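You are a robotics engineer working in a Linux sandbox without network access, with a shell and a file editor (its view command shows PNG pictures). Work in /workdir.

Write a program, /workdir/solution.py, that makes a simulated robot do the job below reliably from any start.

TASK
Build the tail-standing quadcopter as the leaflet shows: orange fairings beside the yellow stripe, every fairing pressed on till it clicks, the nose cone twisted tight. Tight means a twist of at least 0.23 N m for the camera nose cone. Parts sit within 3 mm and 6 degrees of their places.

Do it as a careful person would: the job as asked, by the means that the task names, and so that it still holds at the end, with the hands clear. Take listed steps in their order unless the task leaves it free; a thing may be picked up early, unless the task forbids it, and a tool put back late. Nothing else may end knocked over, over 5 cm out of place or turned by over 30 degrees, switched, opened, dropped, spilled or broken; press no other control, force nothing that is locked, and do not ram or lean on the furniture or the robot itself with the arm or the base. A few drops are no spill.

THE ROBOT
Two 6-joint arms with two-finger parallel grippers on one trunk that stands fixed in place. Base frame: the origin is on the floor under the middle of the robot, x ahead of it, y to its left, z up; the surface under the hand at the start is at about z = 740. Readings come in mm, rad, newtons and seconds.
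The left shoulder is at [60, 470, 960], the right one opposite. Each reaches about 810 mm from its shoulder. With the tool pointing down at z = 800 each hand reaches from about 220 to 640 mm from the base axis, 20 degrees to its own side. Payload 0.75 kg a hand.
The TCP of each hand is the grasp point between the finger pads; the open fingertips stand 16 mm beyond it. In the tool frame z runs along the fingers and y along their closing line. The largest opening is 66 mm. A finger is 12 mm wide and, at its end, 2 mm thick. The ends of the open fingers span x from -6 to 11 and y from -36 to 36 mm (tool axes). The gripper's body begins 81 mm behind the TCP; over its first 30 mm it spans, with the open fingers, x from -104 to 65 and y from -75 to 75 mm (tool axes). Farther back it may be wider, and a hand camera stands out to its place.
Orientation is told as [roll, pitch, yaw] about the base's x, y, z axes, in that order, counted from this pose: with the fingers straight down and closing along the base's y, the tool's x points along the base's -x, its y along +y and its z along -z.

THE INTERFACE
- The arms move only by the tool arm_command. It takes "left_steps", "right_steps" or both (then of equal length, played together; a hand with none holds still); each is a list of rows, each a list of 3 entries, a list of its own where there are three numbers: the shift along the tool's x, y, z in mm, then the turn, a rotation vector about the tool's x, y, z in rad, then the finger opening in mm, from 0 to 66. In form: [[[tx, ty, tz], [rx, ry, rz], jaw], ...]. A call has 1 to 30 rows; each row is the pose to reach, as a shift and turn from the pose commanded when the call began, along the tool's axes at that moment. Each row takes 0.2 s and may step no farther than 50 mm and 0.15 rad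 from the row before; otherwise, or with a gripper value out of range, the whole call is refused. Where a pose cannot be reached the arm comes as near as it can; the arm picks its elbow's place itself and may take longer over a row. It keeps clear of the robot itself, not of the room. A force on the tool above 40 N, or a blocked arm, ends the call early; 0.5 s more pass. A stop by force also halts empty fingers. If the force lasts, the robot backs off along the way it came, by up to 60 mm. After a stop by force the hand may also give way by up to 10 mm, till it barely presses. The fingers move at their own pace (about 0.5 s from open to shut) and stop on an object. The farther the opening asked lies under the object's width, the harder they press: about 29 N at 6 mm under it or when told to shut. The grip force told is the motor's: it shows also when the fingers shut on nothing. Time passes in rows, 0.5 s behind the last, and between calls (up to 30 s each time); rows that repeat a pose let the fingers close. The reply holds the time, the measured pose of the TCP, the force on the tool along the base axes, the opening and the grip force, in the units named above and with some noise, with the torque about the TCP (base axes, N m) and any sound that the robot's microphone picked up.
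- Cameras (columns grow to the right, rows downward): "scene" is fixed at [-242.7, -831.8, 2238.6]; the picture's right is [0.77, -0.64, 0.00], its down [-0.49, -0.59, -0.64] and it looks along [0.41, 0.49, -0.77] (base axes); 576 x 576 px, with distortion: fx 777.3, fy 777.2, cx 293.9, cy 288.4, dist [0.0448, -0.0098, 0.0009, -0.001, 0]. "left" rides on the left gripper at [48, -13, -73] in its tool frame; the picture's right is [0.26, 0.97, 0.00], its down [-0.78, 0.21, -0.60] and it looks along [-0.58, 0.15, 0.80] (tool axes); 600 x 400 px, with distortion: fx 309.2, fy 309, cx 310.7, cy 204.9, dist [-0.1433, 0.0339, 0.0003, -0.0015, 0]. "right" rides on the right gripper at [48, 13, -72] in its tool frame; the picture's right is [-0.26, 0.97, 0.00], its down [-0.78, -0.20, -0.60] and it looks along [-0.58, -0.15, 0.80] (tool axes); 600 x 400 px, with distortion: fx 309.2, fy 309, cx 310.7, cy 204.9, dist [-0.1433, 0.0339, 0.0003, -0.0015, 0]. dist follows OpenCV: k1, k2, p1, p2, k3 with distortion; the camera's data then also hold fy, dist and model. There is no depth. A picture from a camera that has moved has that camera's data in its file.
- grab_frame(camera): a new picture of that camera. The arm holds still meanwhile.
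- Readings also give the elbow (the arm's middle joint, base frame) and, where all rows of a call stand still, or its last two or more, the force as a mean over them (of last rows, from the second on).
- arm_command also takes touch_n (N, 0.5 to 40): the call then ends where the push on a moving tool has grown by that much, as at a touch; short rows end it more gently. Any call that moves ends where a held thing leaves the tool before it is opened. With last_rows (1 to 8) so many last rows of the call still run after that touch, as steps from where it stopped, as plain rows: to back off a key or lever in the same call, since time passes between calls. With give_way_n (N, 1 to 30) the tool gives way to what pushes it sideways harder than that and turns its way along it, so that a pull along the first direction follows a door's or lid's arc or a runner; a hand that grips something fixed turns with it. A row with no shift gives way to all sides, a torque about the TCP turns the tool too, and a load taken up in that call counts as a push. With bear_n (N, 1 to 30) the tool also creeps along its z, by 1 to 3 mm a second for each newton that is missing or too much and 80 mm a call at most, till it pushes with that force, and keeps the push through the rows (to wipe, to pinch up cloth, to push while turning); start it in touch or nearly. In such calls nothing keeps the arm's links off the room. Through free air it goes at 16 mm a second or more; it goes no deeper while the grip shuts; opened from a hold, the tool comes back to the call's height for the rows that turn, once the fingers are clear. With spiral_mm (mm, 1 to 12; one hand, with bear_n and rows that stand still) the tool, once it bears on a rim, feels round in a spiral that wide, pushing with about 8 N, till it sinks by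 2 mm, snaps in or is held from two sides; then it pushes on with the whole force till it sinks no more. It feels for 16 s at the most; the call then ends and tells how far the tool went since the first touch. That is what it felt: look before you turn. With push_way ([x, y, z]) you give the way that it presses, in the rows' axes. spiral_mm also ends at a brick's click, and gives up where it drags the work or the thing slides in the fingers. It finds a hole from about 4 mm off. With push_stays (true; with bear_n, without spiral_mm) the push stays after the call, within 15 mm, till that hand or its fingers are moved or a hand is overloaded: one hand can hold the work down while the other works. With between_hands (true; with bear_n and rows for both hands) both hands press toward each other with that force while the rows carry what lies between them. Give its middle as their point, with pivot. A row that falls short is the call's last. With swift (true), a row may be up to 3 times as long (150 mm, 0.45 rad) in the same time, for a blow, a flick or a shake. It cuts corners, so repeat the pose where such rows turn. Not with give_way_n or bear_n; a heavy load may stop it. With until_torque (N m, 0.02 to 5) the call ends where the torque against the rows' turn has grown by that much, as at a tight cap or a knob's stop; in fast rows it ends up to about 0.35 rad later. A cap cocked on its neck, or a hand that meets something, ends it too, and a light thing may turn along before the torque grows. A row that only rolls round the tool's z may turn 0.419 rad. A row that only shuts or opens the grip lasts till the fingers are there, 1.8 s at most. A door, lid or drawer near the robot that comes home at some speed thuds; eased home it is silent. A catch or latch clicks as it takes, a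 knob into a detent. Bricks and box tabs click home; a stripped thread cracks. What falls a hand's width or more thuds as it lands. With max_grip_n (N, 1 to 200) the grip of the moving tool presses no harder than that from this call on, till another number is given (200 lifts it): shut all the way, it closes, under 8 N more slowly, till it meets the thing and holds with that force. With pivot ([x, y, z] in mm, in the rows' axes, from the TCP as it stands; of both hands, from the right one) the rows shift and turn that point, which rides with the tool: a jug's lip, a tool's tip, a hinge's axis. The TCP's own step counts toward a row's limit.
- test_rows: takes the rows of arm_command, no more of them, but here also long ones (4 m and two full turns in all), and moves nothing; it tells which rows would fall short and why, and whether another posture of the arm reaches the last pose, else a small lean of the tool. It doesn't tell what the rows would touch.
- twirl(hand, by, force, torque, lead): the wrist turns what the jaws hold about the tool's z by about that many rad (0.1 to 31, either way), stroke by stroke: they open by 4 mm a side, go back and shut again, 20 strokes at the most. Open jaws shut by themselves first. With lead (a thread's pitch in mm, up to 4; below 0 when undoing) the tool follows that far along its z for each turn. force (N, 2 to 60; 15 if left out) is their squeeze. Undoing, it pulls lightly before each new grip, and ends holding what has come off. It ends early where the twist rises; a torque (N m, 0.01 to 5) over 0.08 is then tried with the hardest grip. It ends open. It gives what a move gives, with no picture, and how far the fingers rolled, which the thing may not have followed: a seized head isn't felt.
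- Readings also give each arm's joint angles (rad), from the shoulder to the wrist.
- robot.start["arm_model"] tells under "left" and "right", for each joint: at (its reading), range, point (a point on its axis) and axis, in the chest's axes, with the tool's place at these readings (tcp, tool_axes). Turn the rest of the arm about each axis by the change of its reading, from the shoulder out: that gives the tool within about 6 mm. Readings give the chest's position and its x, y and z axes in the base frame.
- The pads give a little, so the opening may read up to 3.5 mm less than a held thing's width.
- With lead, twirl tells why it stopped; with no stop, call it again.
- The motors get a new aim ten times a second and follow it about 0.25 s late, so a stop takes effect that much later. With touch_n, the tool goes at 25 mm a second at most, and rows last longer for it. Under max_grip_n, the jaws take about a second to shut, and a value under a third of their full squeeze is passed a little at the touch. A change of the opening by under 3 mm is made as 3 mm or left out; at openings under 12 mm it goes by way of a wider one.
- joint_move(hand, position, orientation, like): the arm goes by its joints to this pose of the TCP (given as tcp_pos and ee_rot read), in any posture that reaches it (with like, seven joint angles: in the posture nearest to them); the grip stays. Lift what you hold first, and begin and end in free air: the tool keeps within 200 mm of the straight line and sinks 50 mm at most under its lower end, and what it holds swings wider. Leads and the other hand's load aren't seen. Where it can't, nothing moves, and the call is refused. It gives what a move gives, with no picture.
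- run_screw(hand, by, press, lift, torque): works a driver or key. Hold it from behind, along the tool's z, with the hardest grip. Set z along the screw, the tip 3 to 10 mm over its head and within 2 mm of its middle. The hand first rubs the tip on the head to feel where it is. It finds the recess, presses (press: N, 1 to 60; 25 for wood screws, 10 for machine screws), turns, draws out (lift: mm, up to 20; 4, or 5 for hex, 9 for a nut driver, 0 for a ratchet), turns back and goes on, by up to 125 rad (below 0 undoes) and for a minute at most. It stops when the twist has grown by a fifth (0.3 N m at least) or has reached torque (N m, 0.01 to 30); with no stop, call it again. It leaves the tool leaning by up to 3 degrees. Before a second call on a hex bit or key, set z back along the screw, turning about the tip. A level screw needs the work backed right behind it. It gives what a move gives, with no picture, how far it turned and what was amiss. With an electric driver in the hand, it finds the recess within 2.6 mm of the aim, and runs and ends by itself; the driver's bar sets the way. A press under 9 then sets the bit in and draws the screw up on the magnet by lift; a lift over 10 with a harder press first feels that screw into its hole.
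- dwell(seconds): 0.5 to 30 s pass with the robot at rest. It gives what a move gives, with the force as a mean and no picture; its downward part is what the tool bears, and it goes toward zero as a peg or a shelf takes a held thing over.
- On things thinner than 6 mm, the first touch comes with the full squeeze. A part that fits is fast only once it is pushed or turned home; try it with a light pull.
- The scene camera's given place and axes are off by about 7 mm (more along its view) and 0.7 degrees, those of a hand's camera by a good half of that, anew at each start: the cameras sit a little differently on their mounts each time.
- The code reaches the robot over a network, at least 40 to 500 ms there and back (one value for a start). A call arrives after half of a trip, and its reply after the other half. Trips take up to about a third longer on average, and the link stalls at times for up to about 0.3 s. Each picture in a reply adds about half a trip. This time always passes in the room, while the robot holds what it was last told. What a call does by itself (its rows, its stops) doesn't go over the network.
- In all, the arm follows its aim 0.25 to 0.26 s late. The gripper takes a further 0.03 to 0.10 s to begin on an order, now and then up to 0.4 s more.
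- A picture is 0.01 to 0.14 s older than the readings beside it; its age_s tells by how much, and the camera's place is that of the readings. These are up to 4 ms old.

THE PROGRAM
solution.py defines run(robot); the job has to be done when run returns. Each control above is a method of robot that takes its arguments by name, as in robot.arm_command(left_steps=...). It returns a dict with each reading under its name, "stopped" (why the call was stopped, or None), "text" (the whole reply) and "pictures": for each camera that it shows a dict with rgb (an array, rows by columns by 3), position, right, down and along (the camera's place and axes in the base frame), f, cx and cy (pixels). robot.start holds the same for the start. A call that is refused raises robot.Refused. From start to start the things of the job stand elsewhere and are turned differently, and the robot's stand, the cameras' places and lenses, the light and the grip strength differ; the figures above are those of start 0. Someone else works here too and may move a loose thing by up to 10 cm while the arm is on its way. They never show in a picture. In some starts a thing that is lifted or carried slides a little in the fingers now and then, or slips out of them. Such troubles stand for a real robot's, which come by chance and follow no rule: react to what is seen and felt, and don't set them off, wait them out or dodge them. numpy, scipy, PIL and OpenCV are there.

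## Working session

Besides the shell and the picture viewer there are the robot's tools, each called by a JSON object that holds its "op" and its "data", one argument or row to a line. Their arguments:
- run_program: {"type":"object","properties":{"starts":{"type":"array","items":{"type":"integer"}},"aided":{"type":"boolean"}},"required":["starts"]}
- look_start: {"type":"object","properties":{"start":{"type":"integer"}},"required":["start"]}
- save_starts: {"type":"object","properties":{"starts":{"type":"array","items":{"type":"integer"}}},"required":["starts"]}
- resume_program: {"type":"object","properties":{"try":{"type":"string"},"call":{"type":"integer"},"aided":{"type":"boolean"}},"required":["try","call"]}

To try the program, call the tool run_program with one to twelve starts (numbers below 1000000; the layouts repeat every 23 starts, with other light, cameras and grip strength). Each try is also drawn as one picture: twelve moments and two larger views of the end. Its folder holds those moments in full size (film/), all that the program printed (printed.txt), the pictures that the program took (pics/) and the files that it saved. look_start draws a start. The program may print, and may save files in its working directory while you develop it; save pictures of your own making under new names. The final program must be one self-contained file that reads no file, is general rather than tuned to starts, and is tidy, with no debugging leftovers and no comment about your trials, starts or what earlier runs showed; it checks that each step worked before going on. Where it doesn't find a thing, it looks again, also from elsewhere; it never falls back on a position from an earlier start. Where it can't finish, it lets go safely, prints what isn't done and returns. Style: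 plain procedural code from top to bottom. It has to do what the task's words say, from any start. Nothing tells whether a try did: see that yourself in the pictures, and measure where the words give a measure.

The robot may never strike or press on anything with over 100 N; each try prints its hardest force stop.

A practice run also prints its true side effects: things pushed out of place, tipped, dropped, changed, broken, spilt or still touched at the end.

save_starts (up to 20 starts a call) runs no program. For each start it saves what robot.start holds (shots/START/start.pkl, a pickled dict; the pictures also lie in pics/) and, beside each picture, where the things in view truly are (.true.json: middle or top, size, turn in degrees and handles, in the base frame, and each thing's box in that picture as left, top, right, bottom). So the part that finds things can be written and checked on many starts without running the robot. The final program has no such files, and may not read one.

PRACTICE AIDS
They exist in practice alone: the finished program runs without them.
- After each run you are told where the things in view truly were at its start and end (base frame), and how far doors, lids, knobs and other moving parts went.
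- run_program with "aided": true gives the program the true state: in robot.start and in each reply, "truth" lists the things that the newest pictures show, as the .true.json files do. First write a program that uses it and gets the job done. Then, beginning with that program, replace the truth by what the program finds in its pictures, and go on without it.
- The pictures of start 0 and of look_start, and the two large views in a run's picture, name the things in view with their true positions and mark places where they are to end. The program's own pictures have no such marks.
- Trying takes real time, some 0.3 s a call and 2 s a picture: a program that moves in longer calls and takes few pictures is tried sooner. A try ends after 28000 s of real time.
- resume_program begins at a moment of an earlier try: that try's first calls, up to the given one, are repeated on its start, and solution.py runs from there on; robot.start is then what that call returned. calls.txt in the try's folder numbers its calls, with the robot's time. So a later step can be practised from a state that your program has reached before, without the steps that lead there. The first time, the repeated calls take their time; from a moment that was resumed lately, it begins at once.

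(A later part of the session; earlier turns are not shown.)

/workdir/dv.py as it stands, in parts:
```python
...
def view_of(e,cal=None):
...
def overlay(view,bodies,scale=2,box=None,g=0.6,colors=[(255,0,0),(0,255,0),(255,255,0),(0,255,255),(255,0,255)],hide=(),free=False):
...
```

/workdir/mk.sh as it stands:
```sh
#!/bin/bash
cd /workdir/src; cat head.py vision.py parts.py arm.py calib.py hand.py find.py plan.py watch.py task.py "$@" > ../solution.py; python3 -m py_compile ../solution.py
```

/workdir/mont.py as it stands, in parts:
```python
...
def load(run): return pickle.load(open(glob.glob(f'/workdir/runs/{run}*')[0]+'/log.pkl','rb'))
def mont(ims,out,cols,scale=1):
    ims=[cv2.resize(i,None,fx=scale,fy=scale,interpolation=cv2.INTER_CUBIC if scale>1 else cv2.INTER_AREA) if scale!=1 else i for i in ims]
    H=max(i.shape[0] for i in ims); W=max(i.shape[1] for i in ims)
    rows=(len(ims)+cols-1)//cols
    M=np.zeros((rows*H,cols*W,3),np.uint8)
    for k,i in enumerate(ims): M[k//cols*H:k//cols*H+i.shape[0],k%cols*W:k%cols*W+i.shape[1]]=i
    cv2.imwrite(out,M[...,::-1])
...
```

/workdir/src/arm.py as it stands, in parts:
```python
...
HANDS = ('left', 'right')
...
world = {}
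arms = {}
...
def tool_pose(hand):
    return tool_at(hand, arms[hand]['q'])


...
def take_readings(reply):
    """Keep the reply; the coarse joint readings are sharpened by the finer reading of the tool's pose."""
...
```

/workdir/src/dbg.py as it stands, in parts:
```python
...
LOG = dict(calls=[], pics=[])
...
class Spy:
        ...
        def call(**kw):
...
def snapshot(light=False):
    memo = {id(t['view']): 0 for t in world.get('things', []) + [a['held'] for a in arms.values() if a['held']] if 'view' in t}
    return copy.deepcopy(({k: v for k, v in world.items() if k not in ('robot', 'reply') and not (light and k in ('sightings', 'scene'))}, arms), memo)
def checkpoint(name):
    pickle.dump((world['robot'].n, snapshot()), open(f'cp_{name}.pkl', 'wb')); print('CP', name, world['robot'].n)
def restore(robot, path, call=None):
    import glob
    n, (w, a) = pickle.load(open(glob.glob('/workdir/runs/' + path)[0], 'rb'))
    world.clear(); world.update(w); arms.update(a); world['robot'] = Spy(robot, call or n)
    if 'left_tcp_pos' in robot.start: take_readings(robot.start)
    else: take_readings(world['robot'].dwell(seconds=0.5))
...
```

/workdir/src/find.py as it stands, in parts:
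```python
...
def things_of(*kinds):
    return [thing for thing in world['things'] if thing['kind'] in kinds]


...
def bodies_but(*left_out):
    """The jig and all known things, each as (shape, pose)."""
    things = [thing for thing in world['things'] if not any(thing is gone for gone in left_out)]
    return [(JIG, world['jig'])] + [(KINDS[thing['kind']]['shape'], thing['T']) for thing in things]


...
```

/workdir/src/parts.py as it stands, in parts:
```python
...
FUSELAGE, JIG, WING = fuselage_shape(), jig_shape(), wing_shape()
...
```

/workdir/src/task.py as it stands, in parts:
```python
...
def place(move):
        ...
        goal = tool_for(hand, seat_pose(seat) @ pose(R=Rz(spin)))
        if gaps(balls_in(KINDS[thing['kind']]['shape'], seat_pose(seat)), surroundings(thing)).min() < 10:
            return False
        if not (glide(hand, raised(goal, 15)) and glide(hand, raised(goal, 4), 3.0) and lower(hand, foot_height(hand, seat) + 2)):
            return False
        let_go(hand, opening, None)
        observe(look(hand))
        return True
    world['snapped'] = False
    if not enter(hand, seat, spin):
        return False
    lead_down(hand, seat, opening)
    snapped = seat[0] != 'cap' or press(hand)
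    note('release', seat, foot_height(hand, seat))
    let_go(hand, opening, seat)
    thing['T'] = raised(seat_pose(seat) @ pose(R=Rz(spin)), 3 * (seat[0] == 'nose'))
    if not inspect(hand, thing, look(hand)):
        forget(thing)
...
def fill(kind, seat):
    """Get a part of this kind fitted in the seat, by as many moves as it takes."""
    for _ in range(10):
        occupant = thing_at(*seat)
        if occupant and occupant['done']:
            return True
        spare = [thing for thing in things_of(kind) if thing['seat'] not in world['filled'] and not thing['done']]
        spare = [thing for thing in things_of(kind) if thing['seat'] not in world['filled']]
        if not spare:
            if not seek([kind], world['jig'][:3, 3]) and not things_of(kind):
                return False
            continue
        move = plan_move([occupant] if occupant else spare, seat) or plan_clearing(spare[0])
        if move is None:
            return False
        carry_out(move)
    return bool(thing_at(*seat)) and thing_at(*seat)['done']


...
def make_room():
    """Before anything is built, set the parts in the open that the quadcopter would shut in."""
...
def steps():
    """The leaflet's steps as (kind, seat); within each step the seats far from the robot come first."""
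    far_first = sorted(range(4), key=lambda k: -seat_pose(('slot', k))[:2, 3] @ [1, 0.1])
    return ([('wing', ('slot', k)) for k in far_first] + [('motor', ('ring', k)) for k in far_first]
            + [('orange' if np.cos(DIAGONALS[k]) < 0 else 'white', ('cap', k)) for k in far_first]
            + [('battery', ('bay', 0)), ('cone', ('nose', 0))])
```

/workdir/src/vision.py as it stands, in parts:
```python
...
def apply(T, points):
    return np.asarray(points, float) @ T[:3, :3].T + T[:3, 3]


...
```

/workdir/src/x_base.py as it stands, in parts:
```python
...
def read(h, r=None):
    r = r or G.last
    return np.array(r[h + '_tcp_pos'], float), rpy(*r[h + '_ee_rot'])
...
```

```bash
cd /workdir && cat src/dbg.py src/e21.py src/e18.py; cat dv.py mont.py tr.py
```

```text
import pickle, time, copy, os, sys
np.set_printoptions(suppress=True, precision=2, linewidth=200)
LOG = dict(calls=[], pics=[])
def slim(r): return {k: v for k, v in r.items() if k not in ('pictures', 'arm_model')}
class Spy:
    def __init__(s, robot, n0=0):
        s.r = robot; s.start = robot.start; s.Refused = robot.Refused; s.n = n0; s.truth = robot.start.get('truth')
    def __getattr__(s, name):
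        f = getattr(s.r, name)
        def call(**kw):
            s.n += 1
            r = f(**kw)
            if r.get('truth'): s.truth = r['truth']
            e = dict(n=s.n, name=name, kw={k: v for k, v in kw.items() if 'steps' not in k}, r=slim(r), tag=LOG.get('tag', ''),
                     aim={h: arms[h]['aim'].copy() for h in arms if 'aim' in arms[h]})
            LOG['calls'].append(e)
            if name == 'grab_frame':
                c = kw['camera']
                LOG['pics'].append(dict(n=s.n, tag=LOG.get('tag', ''), cam=c, r=r, state=slim(world['reply']), snap=snapshot(True)))
            else:
                ex = [l for l in r['text'].split('\n') if not l.startswith(('left_', 'right_', 'chest', 'clock', 'stop')) and 'joints allow' not in l]
                if ex or r['stopped']: note('!!', (r['stopped'] or '')[:110], ' | '.join(ex)[:220])
            return r
        return call
def snapshot(light=False):
    memo = {id(t['view']): 0 for t in world.get('things', []) + [a['held'] for a in arms.values() if a['held']] if 'view' in t}
    return copy.deepcopy(({k: v for k, v in world.items() if k not in ('robot', 'reply') and not (light and k in ('sightings', 'scene'))}, arms), memo)
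def checkpoint(name):
    pickle.dump((world['robot'].n, snapshot()), open(f'cp_{name}.pkl', 'wb')); print('CP', name, world['robot'].n)
def restore(robot, path, call=None):
    import glob
    n, (w, a) = pickle.load(open(glob.glob('/workdir/runs/' + path)[0], 'rb'))
    world.clear(); world.update(w); arms.update(a); world['robot'] = Spy(robot, call or n)
    if 'left_tcp_pos' in robot.start: take_readings(robot.start)
    else: take_readings(world['robot'].dwell(seconds=0.5))
def dump():
    open('notes.txt', 'w').write(''.join('%d %s\n' % (n, ' '.join(fmt(x) for x in a)) for n, a in LOG.get('notes', [])))
    pickle.dump(LOG['pics'], open('log.pkl', 'wb')); pickle.dump(LOG['calls'], open('calls.pkl', 'wb'))
def tag(t): LOG['tag'] = t
def truth(name):
    t = world['robot'].truth
    t = t['things'] if isinstance(t, dict) and 'things' in t else t
    return [x for x in t if x['name'] == name]
D = np.radians
def guarded(f):
    def run(robot):
        try: f(robot)
        except Exception:
            import traceback; print(traceback.format_exc()[-1200:])
        dump()
    return run
def note(*a):
    LOG.setdefault('notes', []).append((getattr(world.get('robot'), 'n', 0), copy.deepcopy(a)))
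def fmt(x):
    if isinstance(x, (float, np.floating)): return '%.2f' % x
    if isinstance(x, (np.ndarray, list)): return '[' + ' '.join(('%.1f' if abs(v) > 0.25 else '%.2f') % v for v in x) + ']'
    if isinstance(x, tuple): return '(' + ','.join(fmt(v) for v in x) + ')'
    return str(x)
@guarded
def run(robot):
    print('ready', get_ready(Spy(robot))); world['filled'] = []
    print([(t['kind'][0], *t['T'][:2, 3].round().astype(int).tolist()) for t in world['things']])
    take_readings(world['robot'].dwell(seconds=0.5)); checkpoint('ready')
def twist(h, centre, angle, step=0.05):
    arm = arms[h]; T = tool_pose(h); n = int(abs(angle) / step) + 1
    path = [joints_for(h, pose(centre) @ pose(R=Rz(angle * (k + 1) / n)) @ pose(-centre) @ T, 604) for k in range(n)]
    return path
@guarded
def run(robot):
    restore(robot, '017_start0/cp_tw.pkl'); h = 'right'; Q = world['Q']; c = Q[:3, 3] + [0.5, 0.5, 0]
    Gt = grasp_pose([0, 0, 19], 0, D(40))
    for stroke in range(2):
        set_jaw(h, 66, 4); look(h); t = truth('camera nose cone')[0]; print(t['centre'], t['yaw'], t['foot_top_z'], truth('striped fuselage')[0]['yaw'])
        T = lambda a: pose(c, Rz(D(a))) @ Gt
        drive(h, [joints_for(h, T(a), 604) for a in range(20, 86, 5)]); status(h, inv(Gt), pose(c, Rz(D(85))), 'open')
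        set_jaw(h, 0, 4); status(h, inv(Gt), pose(c, Rz(D(85))), 'shut')
        angles = np.arange(82.5, 14, -2.5); aims = aims_for(h, [joints_for(h, T(a), 604) for a in angles], arms[h]['q'])
        for k in range(0, len(aims), 2):
            ok = play(h, aims[k:k + 2], hold=2); status(h, inv(Gt), pose(c, Rz(D(angles[k + 1]))), angles[k + 1])
            if not ok or world['reply']['right_moment'][2] > 0.7: break
        else: continue
        break
    look(h); set_jaw(h, 66, 4); look(h); t = truth('camera nose cone')[0]; print(t['centre'], t['yaw'], t['foot_top_z'], truth('striped fuselage')[0]['yaw'])
# offline access to the program's modules
import os,sys,glob
os.chdir('/workdir')
for f in ['head','vision','parts','arm','calib']+[x for x in ['hand','find','plan','watch','task'] if os.path.exists(f'src/{x}.py')]+['dbg']: exec(compile(open(f'/workdir/src/{f}.py').read(),f+'.py','exec'))
from mont import load, mont, gam
def use(e):
    w,a=copy.deepcopy(e['snap']); world.clear(); world.update(w); world.setdefault('sightings',[]); arms.update(a); world['reply']=e['state']
def view_of(e,cal=None):
    use(e)
    if cal:
        for h in HANDS: arms[h]['errors']=cal[1][1][h]['errors']
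        world['jig']=cal[1][0]['jig']
    c=e['cam']; v=make_view(e['r']['pictures'][c]); v['camera']=c
    if c in HANDS:
        v['q']=arms[c]['q'].copy(); v['T']=tool_pose(c)@camera_mount(c)
        if 'finger_free' in globals(): v['free']=finger_free(c,v)
    return v
def cp(path): return pickle.load(open(glob.glob('/workdir/runs/'+path)[0],'rb'))
def calls(run): return pickle.load(open(glob.glob(f'/workdir/runs/{run}*')[0]+'/calls.pkl','rb'))
def overlay(view,bodies,scale=2,box=None,g=0.6,colors=[(255,0,0),(0,255,0),(255,255,0),(0,255,255),(255,0,255)],hide=(),free=False):
    im=gam(view['rgb'].astype(np.uint8),g)
    if free: im=np.where(view['free'][...,None],im,(im*np.array([1,0.8,0.5])).astype(np.uint8))
    im=cv2.resize(im,None,fx=scale,fy=scale,interpolation=cv2.INTER_CUBIC)
    for i,(s,T) in enumerate(bodies):
        _,_,uv,n=visible_edges(view,s,T,list(bodies)+list(hide))
        for u in uv:
            p=((u+0.5)*scale-0.5).round().astype(int); cv2.circle(im,(int(p[0]),int(p[1])),1 if scale>=3 else 0,colors[i%len(colors)],-1)
    if box is not None:
        c,w,h=box; c=pixels_of(view,np.array(c,float)) if len(c)==3 else c
        x0=int(np.clip(c[0]-w/2,0,view['rgb'].shape[1]-w)*scale); y0=int(np.clip(c[1]-h/2,0,view['rgb'].shape[0]-h)*scale); im=im[y0:y0+int(h*scale),x0:x0+int(w*scale)]
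    if view.get('camera')!='scene': im=im[::-1,::-1]
    return np.ascontiguousarray(im)
def rectify(v,T,ur,vr,s=4,g=0.5,grid=10):
    # plane = T's x (columns) and y (rows)
    U,V=np.meshgrid(np.arange(ur[0],ur[1],1/s),np.arange(vr[0],vr[1],1/s)); P=np.stack([U,V,0*U],-1)
    im=gam(np.clip(sample(v['rgb'],pixels_of(v,apply(T,P))),0,255).astype(np.uint8),g)
    for u in range(int(np.ceil(ur[0]/grid)*grid),int(ur[1]),grid):
        for w in range(int(np.ceil(vr[0]/grid)*grid),int(vr[1]),grid): cv2.circle(im,(int((u-ur[0])*s),int((w-vr[0])*s)),2 if u==0 or w==0 else 1,(255,0,0),-1)
        if u%(2*grid)==0: cv2.putText(im,str(u),(int((u-ur[0])*s)-10,12),0,0.4,(0,0,255),1)
    for w in range(int(np.ceil(vr[0]/grid/2)*grid*2),int(vr[1]),2*grid): cv2.putText(im,str(w),(2,int((w-vr[0])*s)+4),0,0.4,(0,0,255),1)
    return im
def plot(panels,cols,out='v/a.png',W=420,H=330):
    ims=[]
    for title,series in panels:
        im=np.full((H,W,3),255,np.uint8); X=np.concatenate([s[0] for s in series]); Y=np.concatenate([s[1] for s in series])
        x0,x1,y0,y1=X.min(),X.max(),Y.min(),Y.max(); f=lambda x,y:(int(30+(x-x0)/(x1-x0+1e-9)*(W-40)),int(H-20-(y-y0)/(y1-y0+1e-9)*(H-40)))
        cv2.line(im,f(x0,0),f(x1,0),(200,200,200)); cv2.line(im,f(0,y0),f(0,y1),(200,200,200))
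        for s,c in zip(series,[(220,0,0),(0,150,0),(0,0,230),(0,0,0),(230,140,0),(160,0,160)]*3):
            for x,y in zip(s[0],s[1]): cv2.circle(im,f(x,y),2,c,-1)
            if len(s)>2: cv2.polylines(im,[np.array([f(x,y) for x,y in zip(s[0],s[1])])],False,c)
        cv2.putText(im,f'{title} x[{x0:.1f},{x1:.1f}] y[{y0:.1f},{y1:.1f}]',(5,14),0,0.45,(0,0,0),1); ims.append(im)
    mont(ims,out,cols)
import sys, pickle, numpy as np, cv2, glob
# usage: mont.py rundir out cols scale idx...
def load(run): return pickle.load(open(glob.glob(f'/workdir/runs/{run}*')[0]+'/log.pkl','rb'))
def mont(ims,out,cols,scale=1):
    ims=[cv2.resize(i,None,fx=scale,fy=scale,interpolation=cv2.INTER_CUBIC if scale>1 else cv2.INTER_AREA) if scale!=1 else i for i in ims]
    H=max(i.shape[0] for i in ims); W=max(i.shape[1] for i in ims)
    rows=(len(ims)+cols-1)//cols
    M=np.zeros((rows*H,cols*W,3),np.uint8)
    for k,i in enumerate(ims): M[k//cols*H:k//cols*H+i.shape[0],k%cols*W:k%cols*W+i.shape[1]]=i
    cv2.imwrite(out,M[...,::-1])
def gam(i,g=0.6): return (255*(i/255.)**g).astype(np.uint8)
if __name__=='__main__':
    L=load(sys.argv[1]); g=float(sys.argv[4]); idx=[int(a) for a in sys.argv[5:]] or range(len(L))
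    ims=[]
    for k in idx:
        i=gam(L[k]['r']['pictures'][L[k]['cam']]['rgb'],g)
        if L[k]['cam']!='scene': i=i[::-1,::-1]
        i=i.copy(); cv2.putText(i,f"{k} {L[k]['tag']}",(5,15),0,0.5,(255,255,0),1); ims.append(i)
    mont(ims,'/workdir/v/a.png',int(sys.argv[2]),float(sys.argv[3]))
from dv import *
import json
def truth_of(start):
    out={}
    for s in sorted(int(os.path.basename(d)) for d in glob.glob('shots/*')):
        if s%23!=start%23: continue
        for f in glob.glob(f'shots/{s}/pics/*.true.json'):
            for x in json.load(open(f))['things']:
                out[(x['name'],tuple(np.round(np.array(x['centre'])/10)))]=x
    return list(out.values())
def true_pose(x):
    c=np.array(x['centre'],float); a=D(x['yaw']); n=x['name']
    if n=='wing': return pose(c-Rz(a)@[45,0,32],Rz(a))
    if n=='wing motor': return pose([c[0],c[1],778])
    if n in('camera nose cone','striped fuselage'): a+=np.pi/2
    return pose([c[0],c[1],740],Rz(a))
STARTS=(24,26,28,30,33,35,37,40,43,44)
```

{"op": "run_program", "data": {
  "starts": [0]
}}

```text
start 0: the program ran to its end; ended at 121 s after 51 calls; force stops 0; side effects: none; picture: runs/021_start0/film.png
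truly, at the start (base frame, mm): wing middle [564.0, 131.0, 772.0], turned 19.0 degrees; wing motor middle [451.0, -175.0, 771.0], turned -38.0 degrees; wing middle [473.0, 229.0, 772.0], turned -7.0 degrees; wing motor middle [418.0, -218.0, 771.0], turned -38.0 degrees; wing middle [404.0, 320.0, 772.0], turned -17.0 degrees; wing motor middle [385.0, -260.0, 771.0], turned -38.0 degrees; wing middle [532.0, 406.0, 772.0], turned -8.0 degrees; wing motor middle [352.0, -303.0, 771.0], turned -38.0 degrees; blue battery middle [682.0, -196.0, 777.0], turned -67.0 degrees; white fairing middle [612.0, -233.0, 761.0], turned 1.0 degrees; white fairing middle [625.0, -387.0, 761.0], turned -30.0 degrees; orange fairing middle [551.0, -174.0, 761.0], turned 14.0 degrees; orange fairing middle [546.0, -271.0, 761.0], turned 6.0 degrees; camera nose cone middle [686.0, -299.0, 778.0], turned -77.0 degrees; motor stand middle [402.0, -239.0, 759.0], turned -128.0 degrees; striped fuselage middle [525.0, 0.0, 812.0], turned -90.0 degrees
truly, at the end (base frame, mm): wing middle [564.0, 131.0, 772.0], turned 19.0 degrees; wing motor middle [451.0, -175.0, 771.0], turned -38.0 degrees; wing middle [473.0, 229.0, 772.0], turned -7.0 degrees; wing motor middle [418.0, -218.0, 771.0], turned -38.0 degrees; wing middle [404.0, 320.0, 772.0], turned -17.0 degrees; wing motor middle [385.0, -260.0, 771.0], turned -38.0 degrees; wing middle [532.0, 406.0, 772.0], turned -8.0 degrees; wing motor middle [352.0, -303.0, 771.0], turned -38.0 degrees; blue battery middle [682.0, -196.0, 777.0], turned -67.0 degrees; white fairing middle [612.0, -233.0, 761.0], turned 1.0 degrees; white fairing middle [625.0, -387.0, 761.0], turned -30.0 degrees; orange fairing middle [551.0, -174.0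, 761.0], turned 14.0 degrees; orange fairing middle [546.0, -271.0, 761.0], turned 6.0 degrees; camera nose cone middle [686.0, -299.0, 778.0], turned -77.0 degrees; striped fuselage middle [525.0, 0.0, 812.0], turned -90.0 degrees
ready True
[('l', 683, 76), ('s', 403, -240), ('b', 686, -203), ('o', 555, -179), ('o', 548, -275), ('c', 689, -305), ('w', 615, -237), ('w', 627, -390), ('w', 526, 115), ('w', 366, 331), ('w', 433, 232), ('w', 493, 410), ('m', 453, -177), ('m', 353, -304), ('m', 386, -262), ('m', 420, -219)]
CP ready 51
```

```bash
cd /workdir && cat runs/021_start0/notes.txt | cut -c1-160; ls runs/021_start0; python3 mont.py 021 5 0.5 0.7
```

```text
5 scene jig [530.2 -24.4 741.1] 0.00 0.87 0.85
5 found scene leaflet [682.3 56.8 740.2] 1.55
5 found scene stand [408.5 -262.5 740.3] 1.70
5 found scene battery [690.3 -217.6 739.9] 1.20
5 found scene orange [559.4 -197.6 739.9] 1.67
5 found scene orange [554.8 -294.6 739.9] 1.53
5 found scene cone [694.9 -322.2 739.8] 1.71
5 found scene white [621.1 -256.4 740.0] 1.80
5 found scene white [635.5 -410.3 740.0] 1.68
5 found scene wing [527.9 92.5 740.0] 1.45
5 found scene wing [365.2 305.7 740.1] 1.38
5 found scene wing [433.7 208.3 740.1] 1.32
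5 found scene wing [491.6 383.3 740.2] 1.28
5 travel 100 30.00
7 jig right 38.23 0.77 797.87
7 travel 100 30.00
9 jig right 9.48 0.73 876.40
9 travel 100 30.00
11 jig right 4.22 0.84 980.21
11 travel 100 30.00
13 jig right 1.42 0.79 954.45
13 travel 100 30.00
15 jig right 0.98 0.81 1100.75
15 travel 100 30.00
17 jig right 0.81 0.79 962.30
17 travel 100 30.00
19 jig right 0.79 0.74 889.93
19 travel 100 30.00
21 jig right 0.76 0.78 1034.52
21 travel 100 30.00
23 recheck orange [-5.2 -0.9 -0.6 -0.00] 0.98 1.00 1.00
23 recheck orange [-4.0 -1.0 -0.6 0.00] 0.94 1.00 1.00
23 recheck white [-5.6 -1.9 -0.7 -0.00] 0.94 1.00 1.00
23 recheck white [-8.0 -1.9 -0.6 0.00] 0.95 1.00 1.00
23 recheck battery [1.8 -3.6 0.5 -0.22] 0.68 0.80 0.42
23 recheck cone [-5.7 -2.8 -1.3 0.05] 0.96 0.94 1.00
23 recheck leaflet [-1.3 -3.5 0.22 -0.01] 0.69 1.00 0.99
23 seated motor (stand,3) [-3.4 -0.6 -0.3 -0.00] 0.79 1.00 0.15
23 travel 100 30.00
25 recheck stand [-3.4 -0.01 -0.6 -0.01] 0.69 0.98 0.89
25 recheck orange [-0.23 -1.0 0.07 -0.00] 0.89 1.00 0.96
25 recheck orange [0.9 -0.9 -0.3 -0.00] 1.00 1.00 1.00
25 recheck white [0.02 -1.2 0.14 0.00] 0.59 1.00 1.00
25 recheck battery [-3.0 -1.5 -0.9 -0.03] 0.69 0.77 1.00
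25 recheck white [-1.7 0.4 0.3 0.00] 0.44 1.00 1.00
25 recheck cone [-0.01 -0.5 0.7 -0.02] 0.93 0.94 1.00
25 seated motor (stand,0) [0.3 -0.22 -0.14 -0.00] 0.69 1.00 0.35
25 seated motor (stand,1) [0.3 -0.08 -0.12 -0.00] 0.70 0.99 0.35
25 seated motor (stand,2) [0.04 0.24 0.05 -0.00] 0.73 0.99 0.35
25 travel 100 30.00
27 recheck orange [-1.3 1.0 0.3 0.00] 0.86 1.00 1.00
27 recheck white [0.9 -0.6 -0.04 -0.00] 0.91 1.00 1.00
27 recheck white [-1.1 0.8 0.4 -0.00] 0.93 1.00 1.00
27 recheck cone [-0.6 0.7 -0.4 0.02] 0.92 0.96 1.00
27 recheck battery [-2.2 2.7 -0.6 0.18] 0.86 0.72 1.00
27 travel 100 30.00
28 travel 100 30.00
30 jig left 36.42 0.77 801.39
30 travel 100 30.00
32 jig left 8.16 0.76 799.89
32 travel 100 30.00
34 jig left 4.14 0.77 950.32
34 travel 100 30.00
36 jig left 1.31 0.70 811.91
36 travel 100 30.00
38 jig left 0.99 0.78 1005.72
38 travel 100 30.00
40 jig left 0.82 0.79 977.19
40 travel 100 30.00
42 jig left 0.79 0.73 882.15
42 travel 100 30.00
44 jig left 0.76 0.75 919.50
44 travel 100 30.00
46 recheck wing [-0.4 -0.13 0.3 -0.00] 0.80 0.96 1.00
46 recheck leaflet [0.15 1.7 0.3 0.00] 0.76 0.99 0.79
46 recheck battery [1.5 -4.9 0.3 -0.11] 0.82 0.70 0.97
46 travel 100 30.00
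48 recheck wing [2.6 3.3 0.3 -0.01] 0.72 0.91 1.00
48 recheck wing [1.3 1.3 0.20 -0.01] 0.78 0.97 1.00
48 recheck wing [2.7 1.5 0.18 0.02] 0.47 0.93 1.00
48 recheck wing [0.12 0.04 -0.07 -0.01] 0.72 1.00 1.00
48 recheck leaflet [3.8 -4.6 -0.3 0.00] 0.75 1.00 0.82
48 recheck orange [1.6 -1.9 0.3 -0.00] 0.96 1.00 0.98
48 recheck white [2.3 -0.7 0.11 0.00] 0.70 1.00 0.95
48 recheck orange [1.3 -1.8 0.7 -0.00] 1.00 1.00 0.61
48 recheck cone [2.8 -1.8 0.7 -0.12] 0.80 0.99 0.91
48 recheck white [2.1 0.4 0.4 0.00] 0.55 1.00 1.00
48 travel 100 30.00
50 recheck wing [0.4 0.4 -0.4 -0.00] 0.79 0.85 0.47
50 recheck wing [0.4 3.2 -0.3 -0.05] 0.78 0.98 1.00
50 recheck wing [-0.01 0.7 0.3 0.00] 0.85 0.97 0.78
50 recheck leaflet [-0.18 3.1 -0.5 0.01] 0.84 0.96 0.74
50 stripe [149.1 -150.0 -50.0 -170.0]
calls.pkl
calls.txt
cp_ready.pkl
film
film.png
log.pkl
notes.txt
pics
printed.txt
solution.py
```

View /workdir/v/a.png

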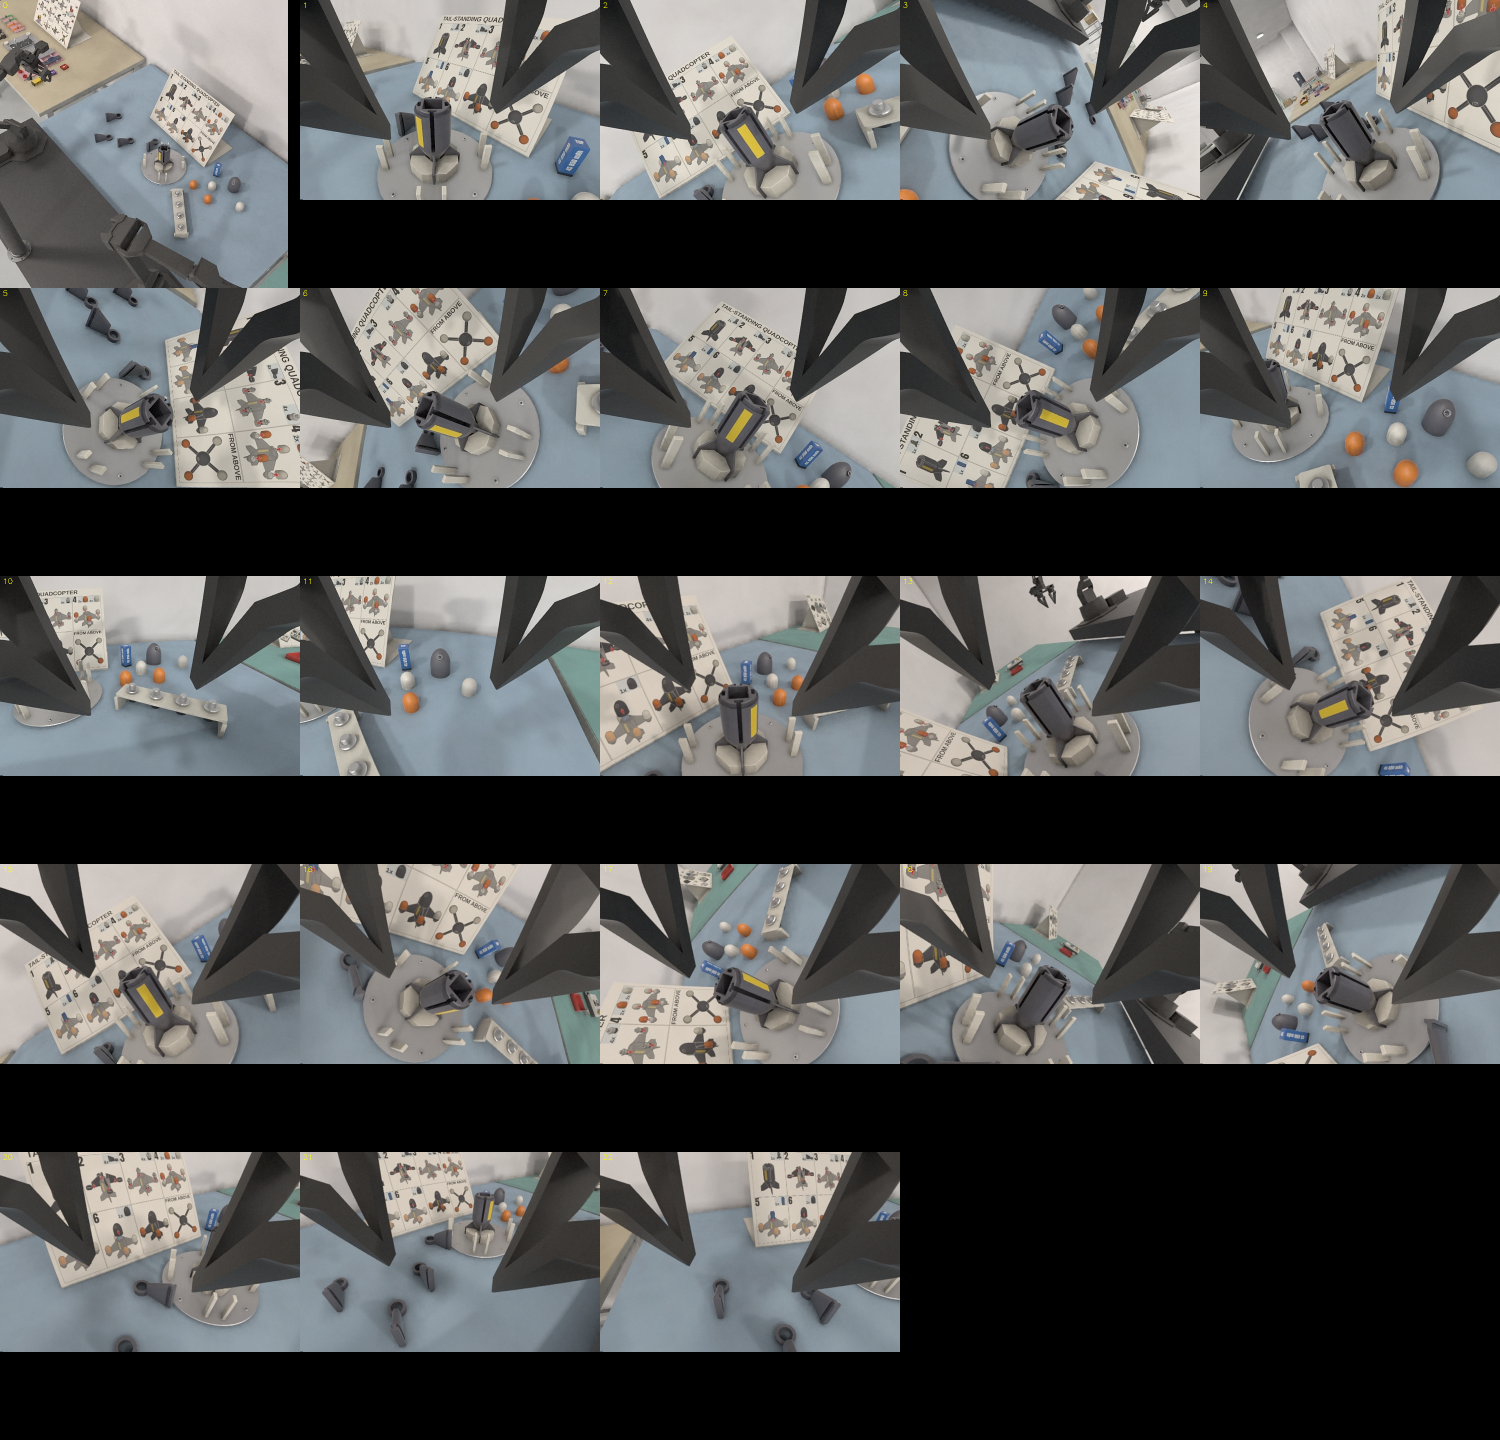

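```bash
cd /workdir && python3 - <<'E'
s=open('src/task.py').read()
s=s.replace("""        spare = [thing for thing in things_of(kind) if thing['seat'] not in world['filled'] and not thing['done']]
""","")
s=s.replace("    world['snapped'] = False\n","")
open('src/task.py','w').write(s)
E
cat > src/e22.py <<'E'
@guarded
def run(robot):
    restore(robot, '021_start0/cp_ready.pkl')
    make_room()
    for i, (kind, seat) in enumerate(steps()[:2]):
        ok = fill(kind, seat); print(kind, seat, ok, world['robot'].n)
        if not ok: break
        world['filled'].append(seat)
        take_readings(world['robot'].dwell(seconds=0.5)); checkpoint(str(i))
E
./mk.sh dbg.py e22.py
```

```text
(no output)
```

{"op": "resume_program", "data": {
  "try": "021_start0",
  "call": 51
}}

```text
start 0: the program ran to its end; ended at 457 s after 180 calls; force stops 0; side effects: none; picture: runs/022_start0/film.png
truly, at the start (base frame, mm): wing middle [564.0, 131.0, 772.0], turned 19.0 degrees; wing motor middle [451.0, -175.0, 771.0], turned -38.0 degrees; wing middle [473.0, 229.0, 772.0], turned -7.0 degrees; wing motor middle [418.0, -218.0, 771.0], turned -38.0 degrees; wing middle [404.0, 320.0, 772.0], turned -17.0 degrees; wing motor middle [385.0, -260.0, 771.0], turned -38.0 degrees; wing middle [532.0, 406.0, 772.0], turned -8.0 degrees; wing motor middle [352.0, -303.0, 771.0], turned -38.0 degrees; blue battery middle [682.0, -196.0, 777.0], turned -67.0 degrees; white fairing middle [612.0, -233.0, 761.0], turned 1.0 degrees; white fairing middle [625.0, -387.0, 761.0], turned -30.0 degrees; orange fairing middle [551.0, -174.0, 761.0], turned 14.0 degrees; orange fairing middle [546.0, -271.0, 761.0], turned 6.0 degrees; camera nose cone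 middle [686.0, -299.0, 778.0], turned -77.0 degrees; motor stand middle [402.0, -239.0, 759.0], turned -128.0 degrees; striped fuselage middle [525.0, 0.0, 812.0], turned -90.0 degrees
truly, at the end (base frame, mm): wing middle [564.0, 131.0, 772.0], turned 19.0 degrees; wing motor middle [451.0, -175.0, 771.0], turned -38.0 degrees; wing middle [580.0, -62.0, 762.0], turned 158.0 degrees; wing motor middle [418.0, -218.0, 771.0], turned -38.0 degrees; wing middle [569.0, 44.0, 838.0], turned 44.0 degrees; wing motor middle [385.0, -260.0, 771.0], turned -38.0 degrees; wing middle [568.0, -44.0, 838.0], turned -45.0 degrees; wing motor middle [352.0, -303.0, 771.0], turned -38.0 degrees; blue battery middle [682.0, -196.0, 777.0], turned -67.0 degrees; white fairing middle [612.0, -233.0, 761.0], turned 1.0 degrees; white fairing middle [625.0, -387.0, 761.0], turned -30.0 degrees; orange fairing middle [551.0, -174.0, 761.0], turned 14.0 degrees; orange fairing middle [546.0, -271.0, 761.0], turned 6.0 degrees; camera nose cone middle [686.0, -299.0, 778.0], turned -77.0 degrees; striped fuselage middle [525.0, 0.0, 812.0], turned -90.0 degrees; motor stand middle [402.0, -239.0, 759.0], turned -128.0 degrees
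wing ('slot', 0) True 92
CP 0 93
wing ('slot', 3) True 230
CP 1 231
```

```bash
cd /workdir; grep -v -e recheck -e 'travel 100 30' runs/022_start0/notes.txt | cut -c1-200 | head -150
```

```text
51 MOVE wing left (table,(350,120,0.52)) 3.02 0.00
57 hover 1 [-0.17 0.25 -0.05]
58 gripped wing left 11.40 28.80
61 held wing [-7.1 0.5 10.3 0.04 0.3 0.01] 0.40 66.18
67 MOVE wing right (slot,0) 0.41 45.00
75 hover 1 [1.0 -0.05 -0.21]
76 gripped wing right 11.40 29.30
77 travel 100 20.50
79 held wing [0.4 0.10 0.11 0.00 -0.00 -0.00] 0.72 145.56
79 fuselage [0.3 -0.03 0.14] 0.68 63.52
82 hover 2 [0.3 -0.08 0.22]
84 held wing [0.13 -0.08 0.04 -0.00 0.00 0.00] 0.73 139.06
84 fuselage [0.4 0.11 0.3] 0.62 82.01
84 probe (slot,0) 0 [0.9 0.4 63.4] [0.3 1.1 3.8]
85 release (slot,0) 37.47
92 seated wing (slot,0) [-0.9 0.03 -0.7 -0.02] 0.64 0.93 0.92
93 MOVE wing left (slot,3) 2.16 38.00
100 hover 2 [0.6 -1.0 0.6]
101 gripped wing left 11.40 29.20
102 travel 100 24.77
104 held wing [0.5 -0.17 -0.11 0.00 -0.01 0.01] 0.72 150.94
104 fuselage [0.3 -0.6 0.3] 0.60 49.00
109 hover 4 [0.12 0.07 -0.13]
111 held wing [0.4 0.18 0.01 0.00 0.01 -0.00] 0.74 150.40
111 fuselage [-0.19 -0.23 0.3] 0.60 66.99
111 probe (slot,3) 0 [1.4 0.21 67.0] [5.2 -6.5 1.8]
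116 hover 4 [0.4 -0.22 0.17]
118 held wing [0.04 0.07 -0.00 0.00 -0.00 -0.00] 0.75 153.46
118 fuselage [-0.4 -0.3 0.17] 0.58 61.17
118 probe (slot,3) 1 [1.2 -0.9 68.3] [4.7 -3.8 2.3]
122 hover 3 [0.15 0.5 0.7]
124 held wing [-0.09 0.04 -0.00 0.00 -0.00 -0.00] 0.74 152.68
124 fuselage [-0.3 -0.3 0.3] 0.60 62.85
124 probe (slot,3) 2 [0.9 -0.7 69.1] [4.9 -4.9 1.8]
129 hover 4 [0.20 -0.16 0.09]
131 held wing [0.03 0.06 0.00 0.00 0.00 -0.00] 0.73 150.47
131 fuselage [-0.7 0.09 0.3] 0.54 54.94
131 probe (slot,3) 3 [1.6 -0.3 68.6] [4.3 -4.4 2.6]
139 hover 7 [0.7 1.0 -0.8]
141 held wing [0.03 0.05 -0.00 0.00 -0.00 -0.00] 0.74 152.33
141 fuselage [-0.7 0.16 0.16] 0.60 62.99
141 probe (slot,3) 4 [1.5 -0.4 68.4] [5.3 -5.3 1.7]
145 hover 3 [0.5 -0.21 0.6]
147 held wing [-0.01 0.02 0.00 0.00 -0.00 -0.00] 0.74 152.31
147 fuselage [-0.7 0.09 0.21] 0.59 60.97
147 probe (slot,3) 5 [1.8 -1.4 68.2] [5.0 -4.5 2.3]
155 hover 7 [0.13 0.13 0.7]
157 held wing [-0.02 0.02 -0.00 0.00 -0.00 -0.00] 0.73 149.36
157 fuselage [-0.6 0.3 0.3] 0.61 69.41
157 probe (slot,3) 6 [0.7 0.4 68.5] [3.6 -4.1 2.9]
162 hover 4 [-0.16 0.4 0.5]
164 held wing [-0.3 -0.07 -0.01 -0.00 -0.00 0.00] 0.73 155.05
164 fuselage [-0.5 0.14 0.3] 0.67 64.01
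164 probe (slot,3) 7 [0.7 -2.1 73.5] [1.7 -0.20 3.3]
169 hover 4 [0.10 -0.5 0.3]
171 held wing [0.3 0.09 0.01 0.00 0.00 -0.00] 0.73 149.89
171 fuselage [-0.7 0.3 0.3] 0.55 55.01
171 probe (slot,3) 8 [2.0 -0.8 68.5] [4.3 -5.6 2.6]
174 hover 2 [-0.5 -0.3 0.09]
176 held wing [-0.03 -0.01 -0.00 -0.00 -0.00 -0.00] 0.78 157.24
176 fuselage [-0.7 0.12 0.4] 0.55 69.35
176 probe (slot,3) 9 [-1.3 -1.3 65.3] [7.1 -8.7 2.6]
177 release (slot,3) 62.31
184 seated wing (slot,3) [0.18 -0.5 0.7 0.01] 0.23 0.16 0.92
186 seated wing (slot,3) [1.2 -0.15 -0.4 0.03] 0.13 0.19 0.92
188 seated wing (slot,3) [0.21 -0.4 0.7 -0.01] 0.13 0.61 0.92
188 MOVE wing left (table,(350,0,4.19)) 3.06 0.00
197 hover 3 [1.1 -0.7 0.21]
198 gripped wing left 11.40 28.70
201 held wing [-0.6 -0.13 -0.04 -0.00 0.00 -0.00] 0.75 185.08
207 MOVE wing left (slot,3) 0.55 45.00
207 travel 100 26.31
213 hover 1 [0.4 -0.5 -0.02]
214 gripped wing left 11.40 28.90
215 travel 220 30.00
217 held wing [-0.00 0.5 0.4 0.01 -0.00 -0.01] 0.78 162.39
217 fuselage [-0.4 0.11 0.4] 0.75 73.14
220 hover 2 [-0.17 0.15 -0.5]
222 held wing [0.18 -0.04 0.05 0.00 0.00 0.00] 0.76 146.75
222 fuselage [-0.4 0.22 0.3] 0.49 70.39
222 probe (slot,3) 0 [0.6 -0.24 63.7] [1.9 -1.6 3.6]
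223 release (slot,3) 37.51
230 seated wing (slot,3) [-0.3 0.08 -0.5 0.00] 0.70 0.96 0.92
```

```bash
cd /workdir && cat > ov.py <<'E'
# ov.py RUN cols scale w h call... : pictures taken at these calls with the model laid over (state after the next note)
from dv import *
L=load(sys.argv[1]); cols,scale,w,h=int(sys.argv[2]),float(sys.argv[3]),int(sys.argv[4]),int(sys.argv[5])
ims=[]
for a in sys.argv[6:]:
    raw=a.endswith('r'); n=int(a.rstrip('r'))
    k=min(range(len(L)),key=lambda i:abs(L[i]['n']-n)); e=L[k]; v=view_of(e)
    if 'after' in e:
        w_,a_=copy.deepcopy(e['after']); world.update(w_)
    c=e['cam']
    B=[(FUSELAGE,world['fuselage'])] if 'fuselage' in world else []
    if 'after' not in e:
        for hnd in HANDS:
            if arms[hnd]['held']: arms[hnd]['held']['T']=tool_pose(hnd)@arms[hnd]['held']['grip']
    B+=bodies_but()[1:]
    box=None if w==0 or c=='scene' else (apply(tool_pose(c),[0,0,25]),w,h)
    im=overlay(v,[] if raw else B,scale,box).copy(); cv2.putText(im,f"{e['n']} {c}",(5,15),0,0.5,(255,255,0),1); ims.append(im)
mont(ims,'v/a.png',cols)
E
python3 - <<'E'
s=open('/workdir/src/dbg.py').read()
s=s.replace("""            s.n += 1
""","""            s.n += 1
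            if LOG['pics'] and 'after' not in LOG['pics'][-1]: LOG['pics'][-1]['after'] = snapshot(True)
""")
open('/workdir/src/dbg.py','w').write(s)
E
python3 ov.py 022 3 1 0 0 56r 61r 66r 104r 111r 124r 176r 184r 201r
```

```text
(no output)
```

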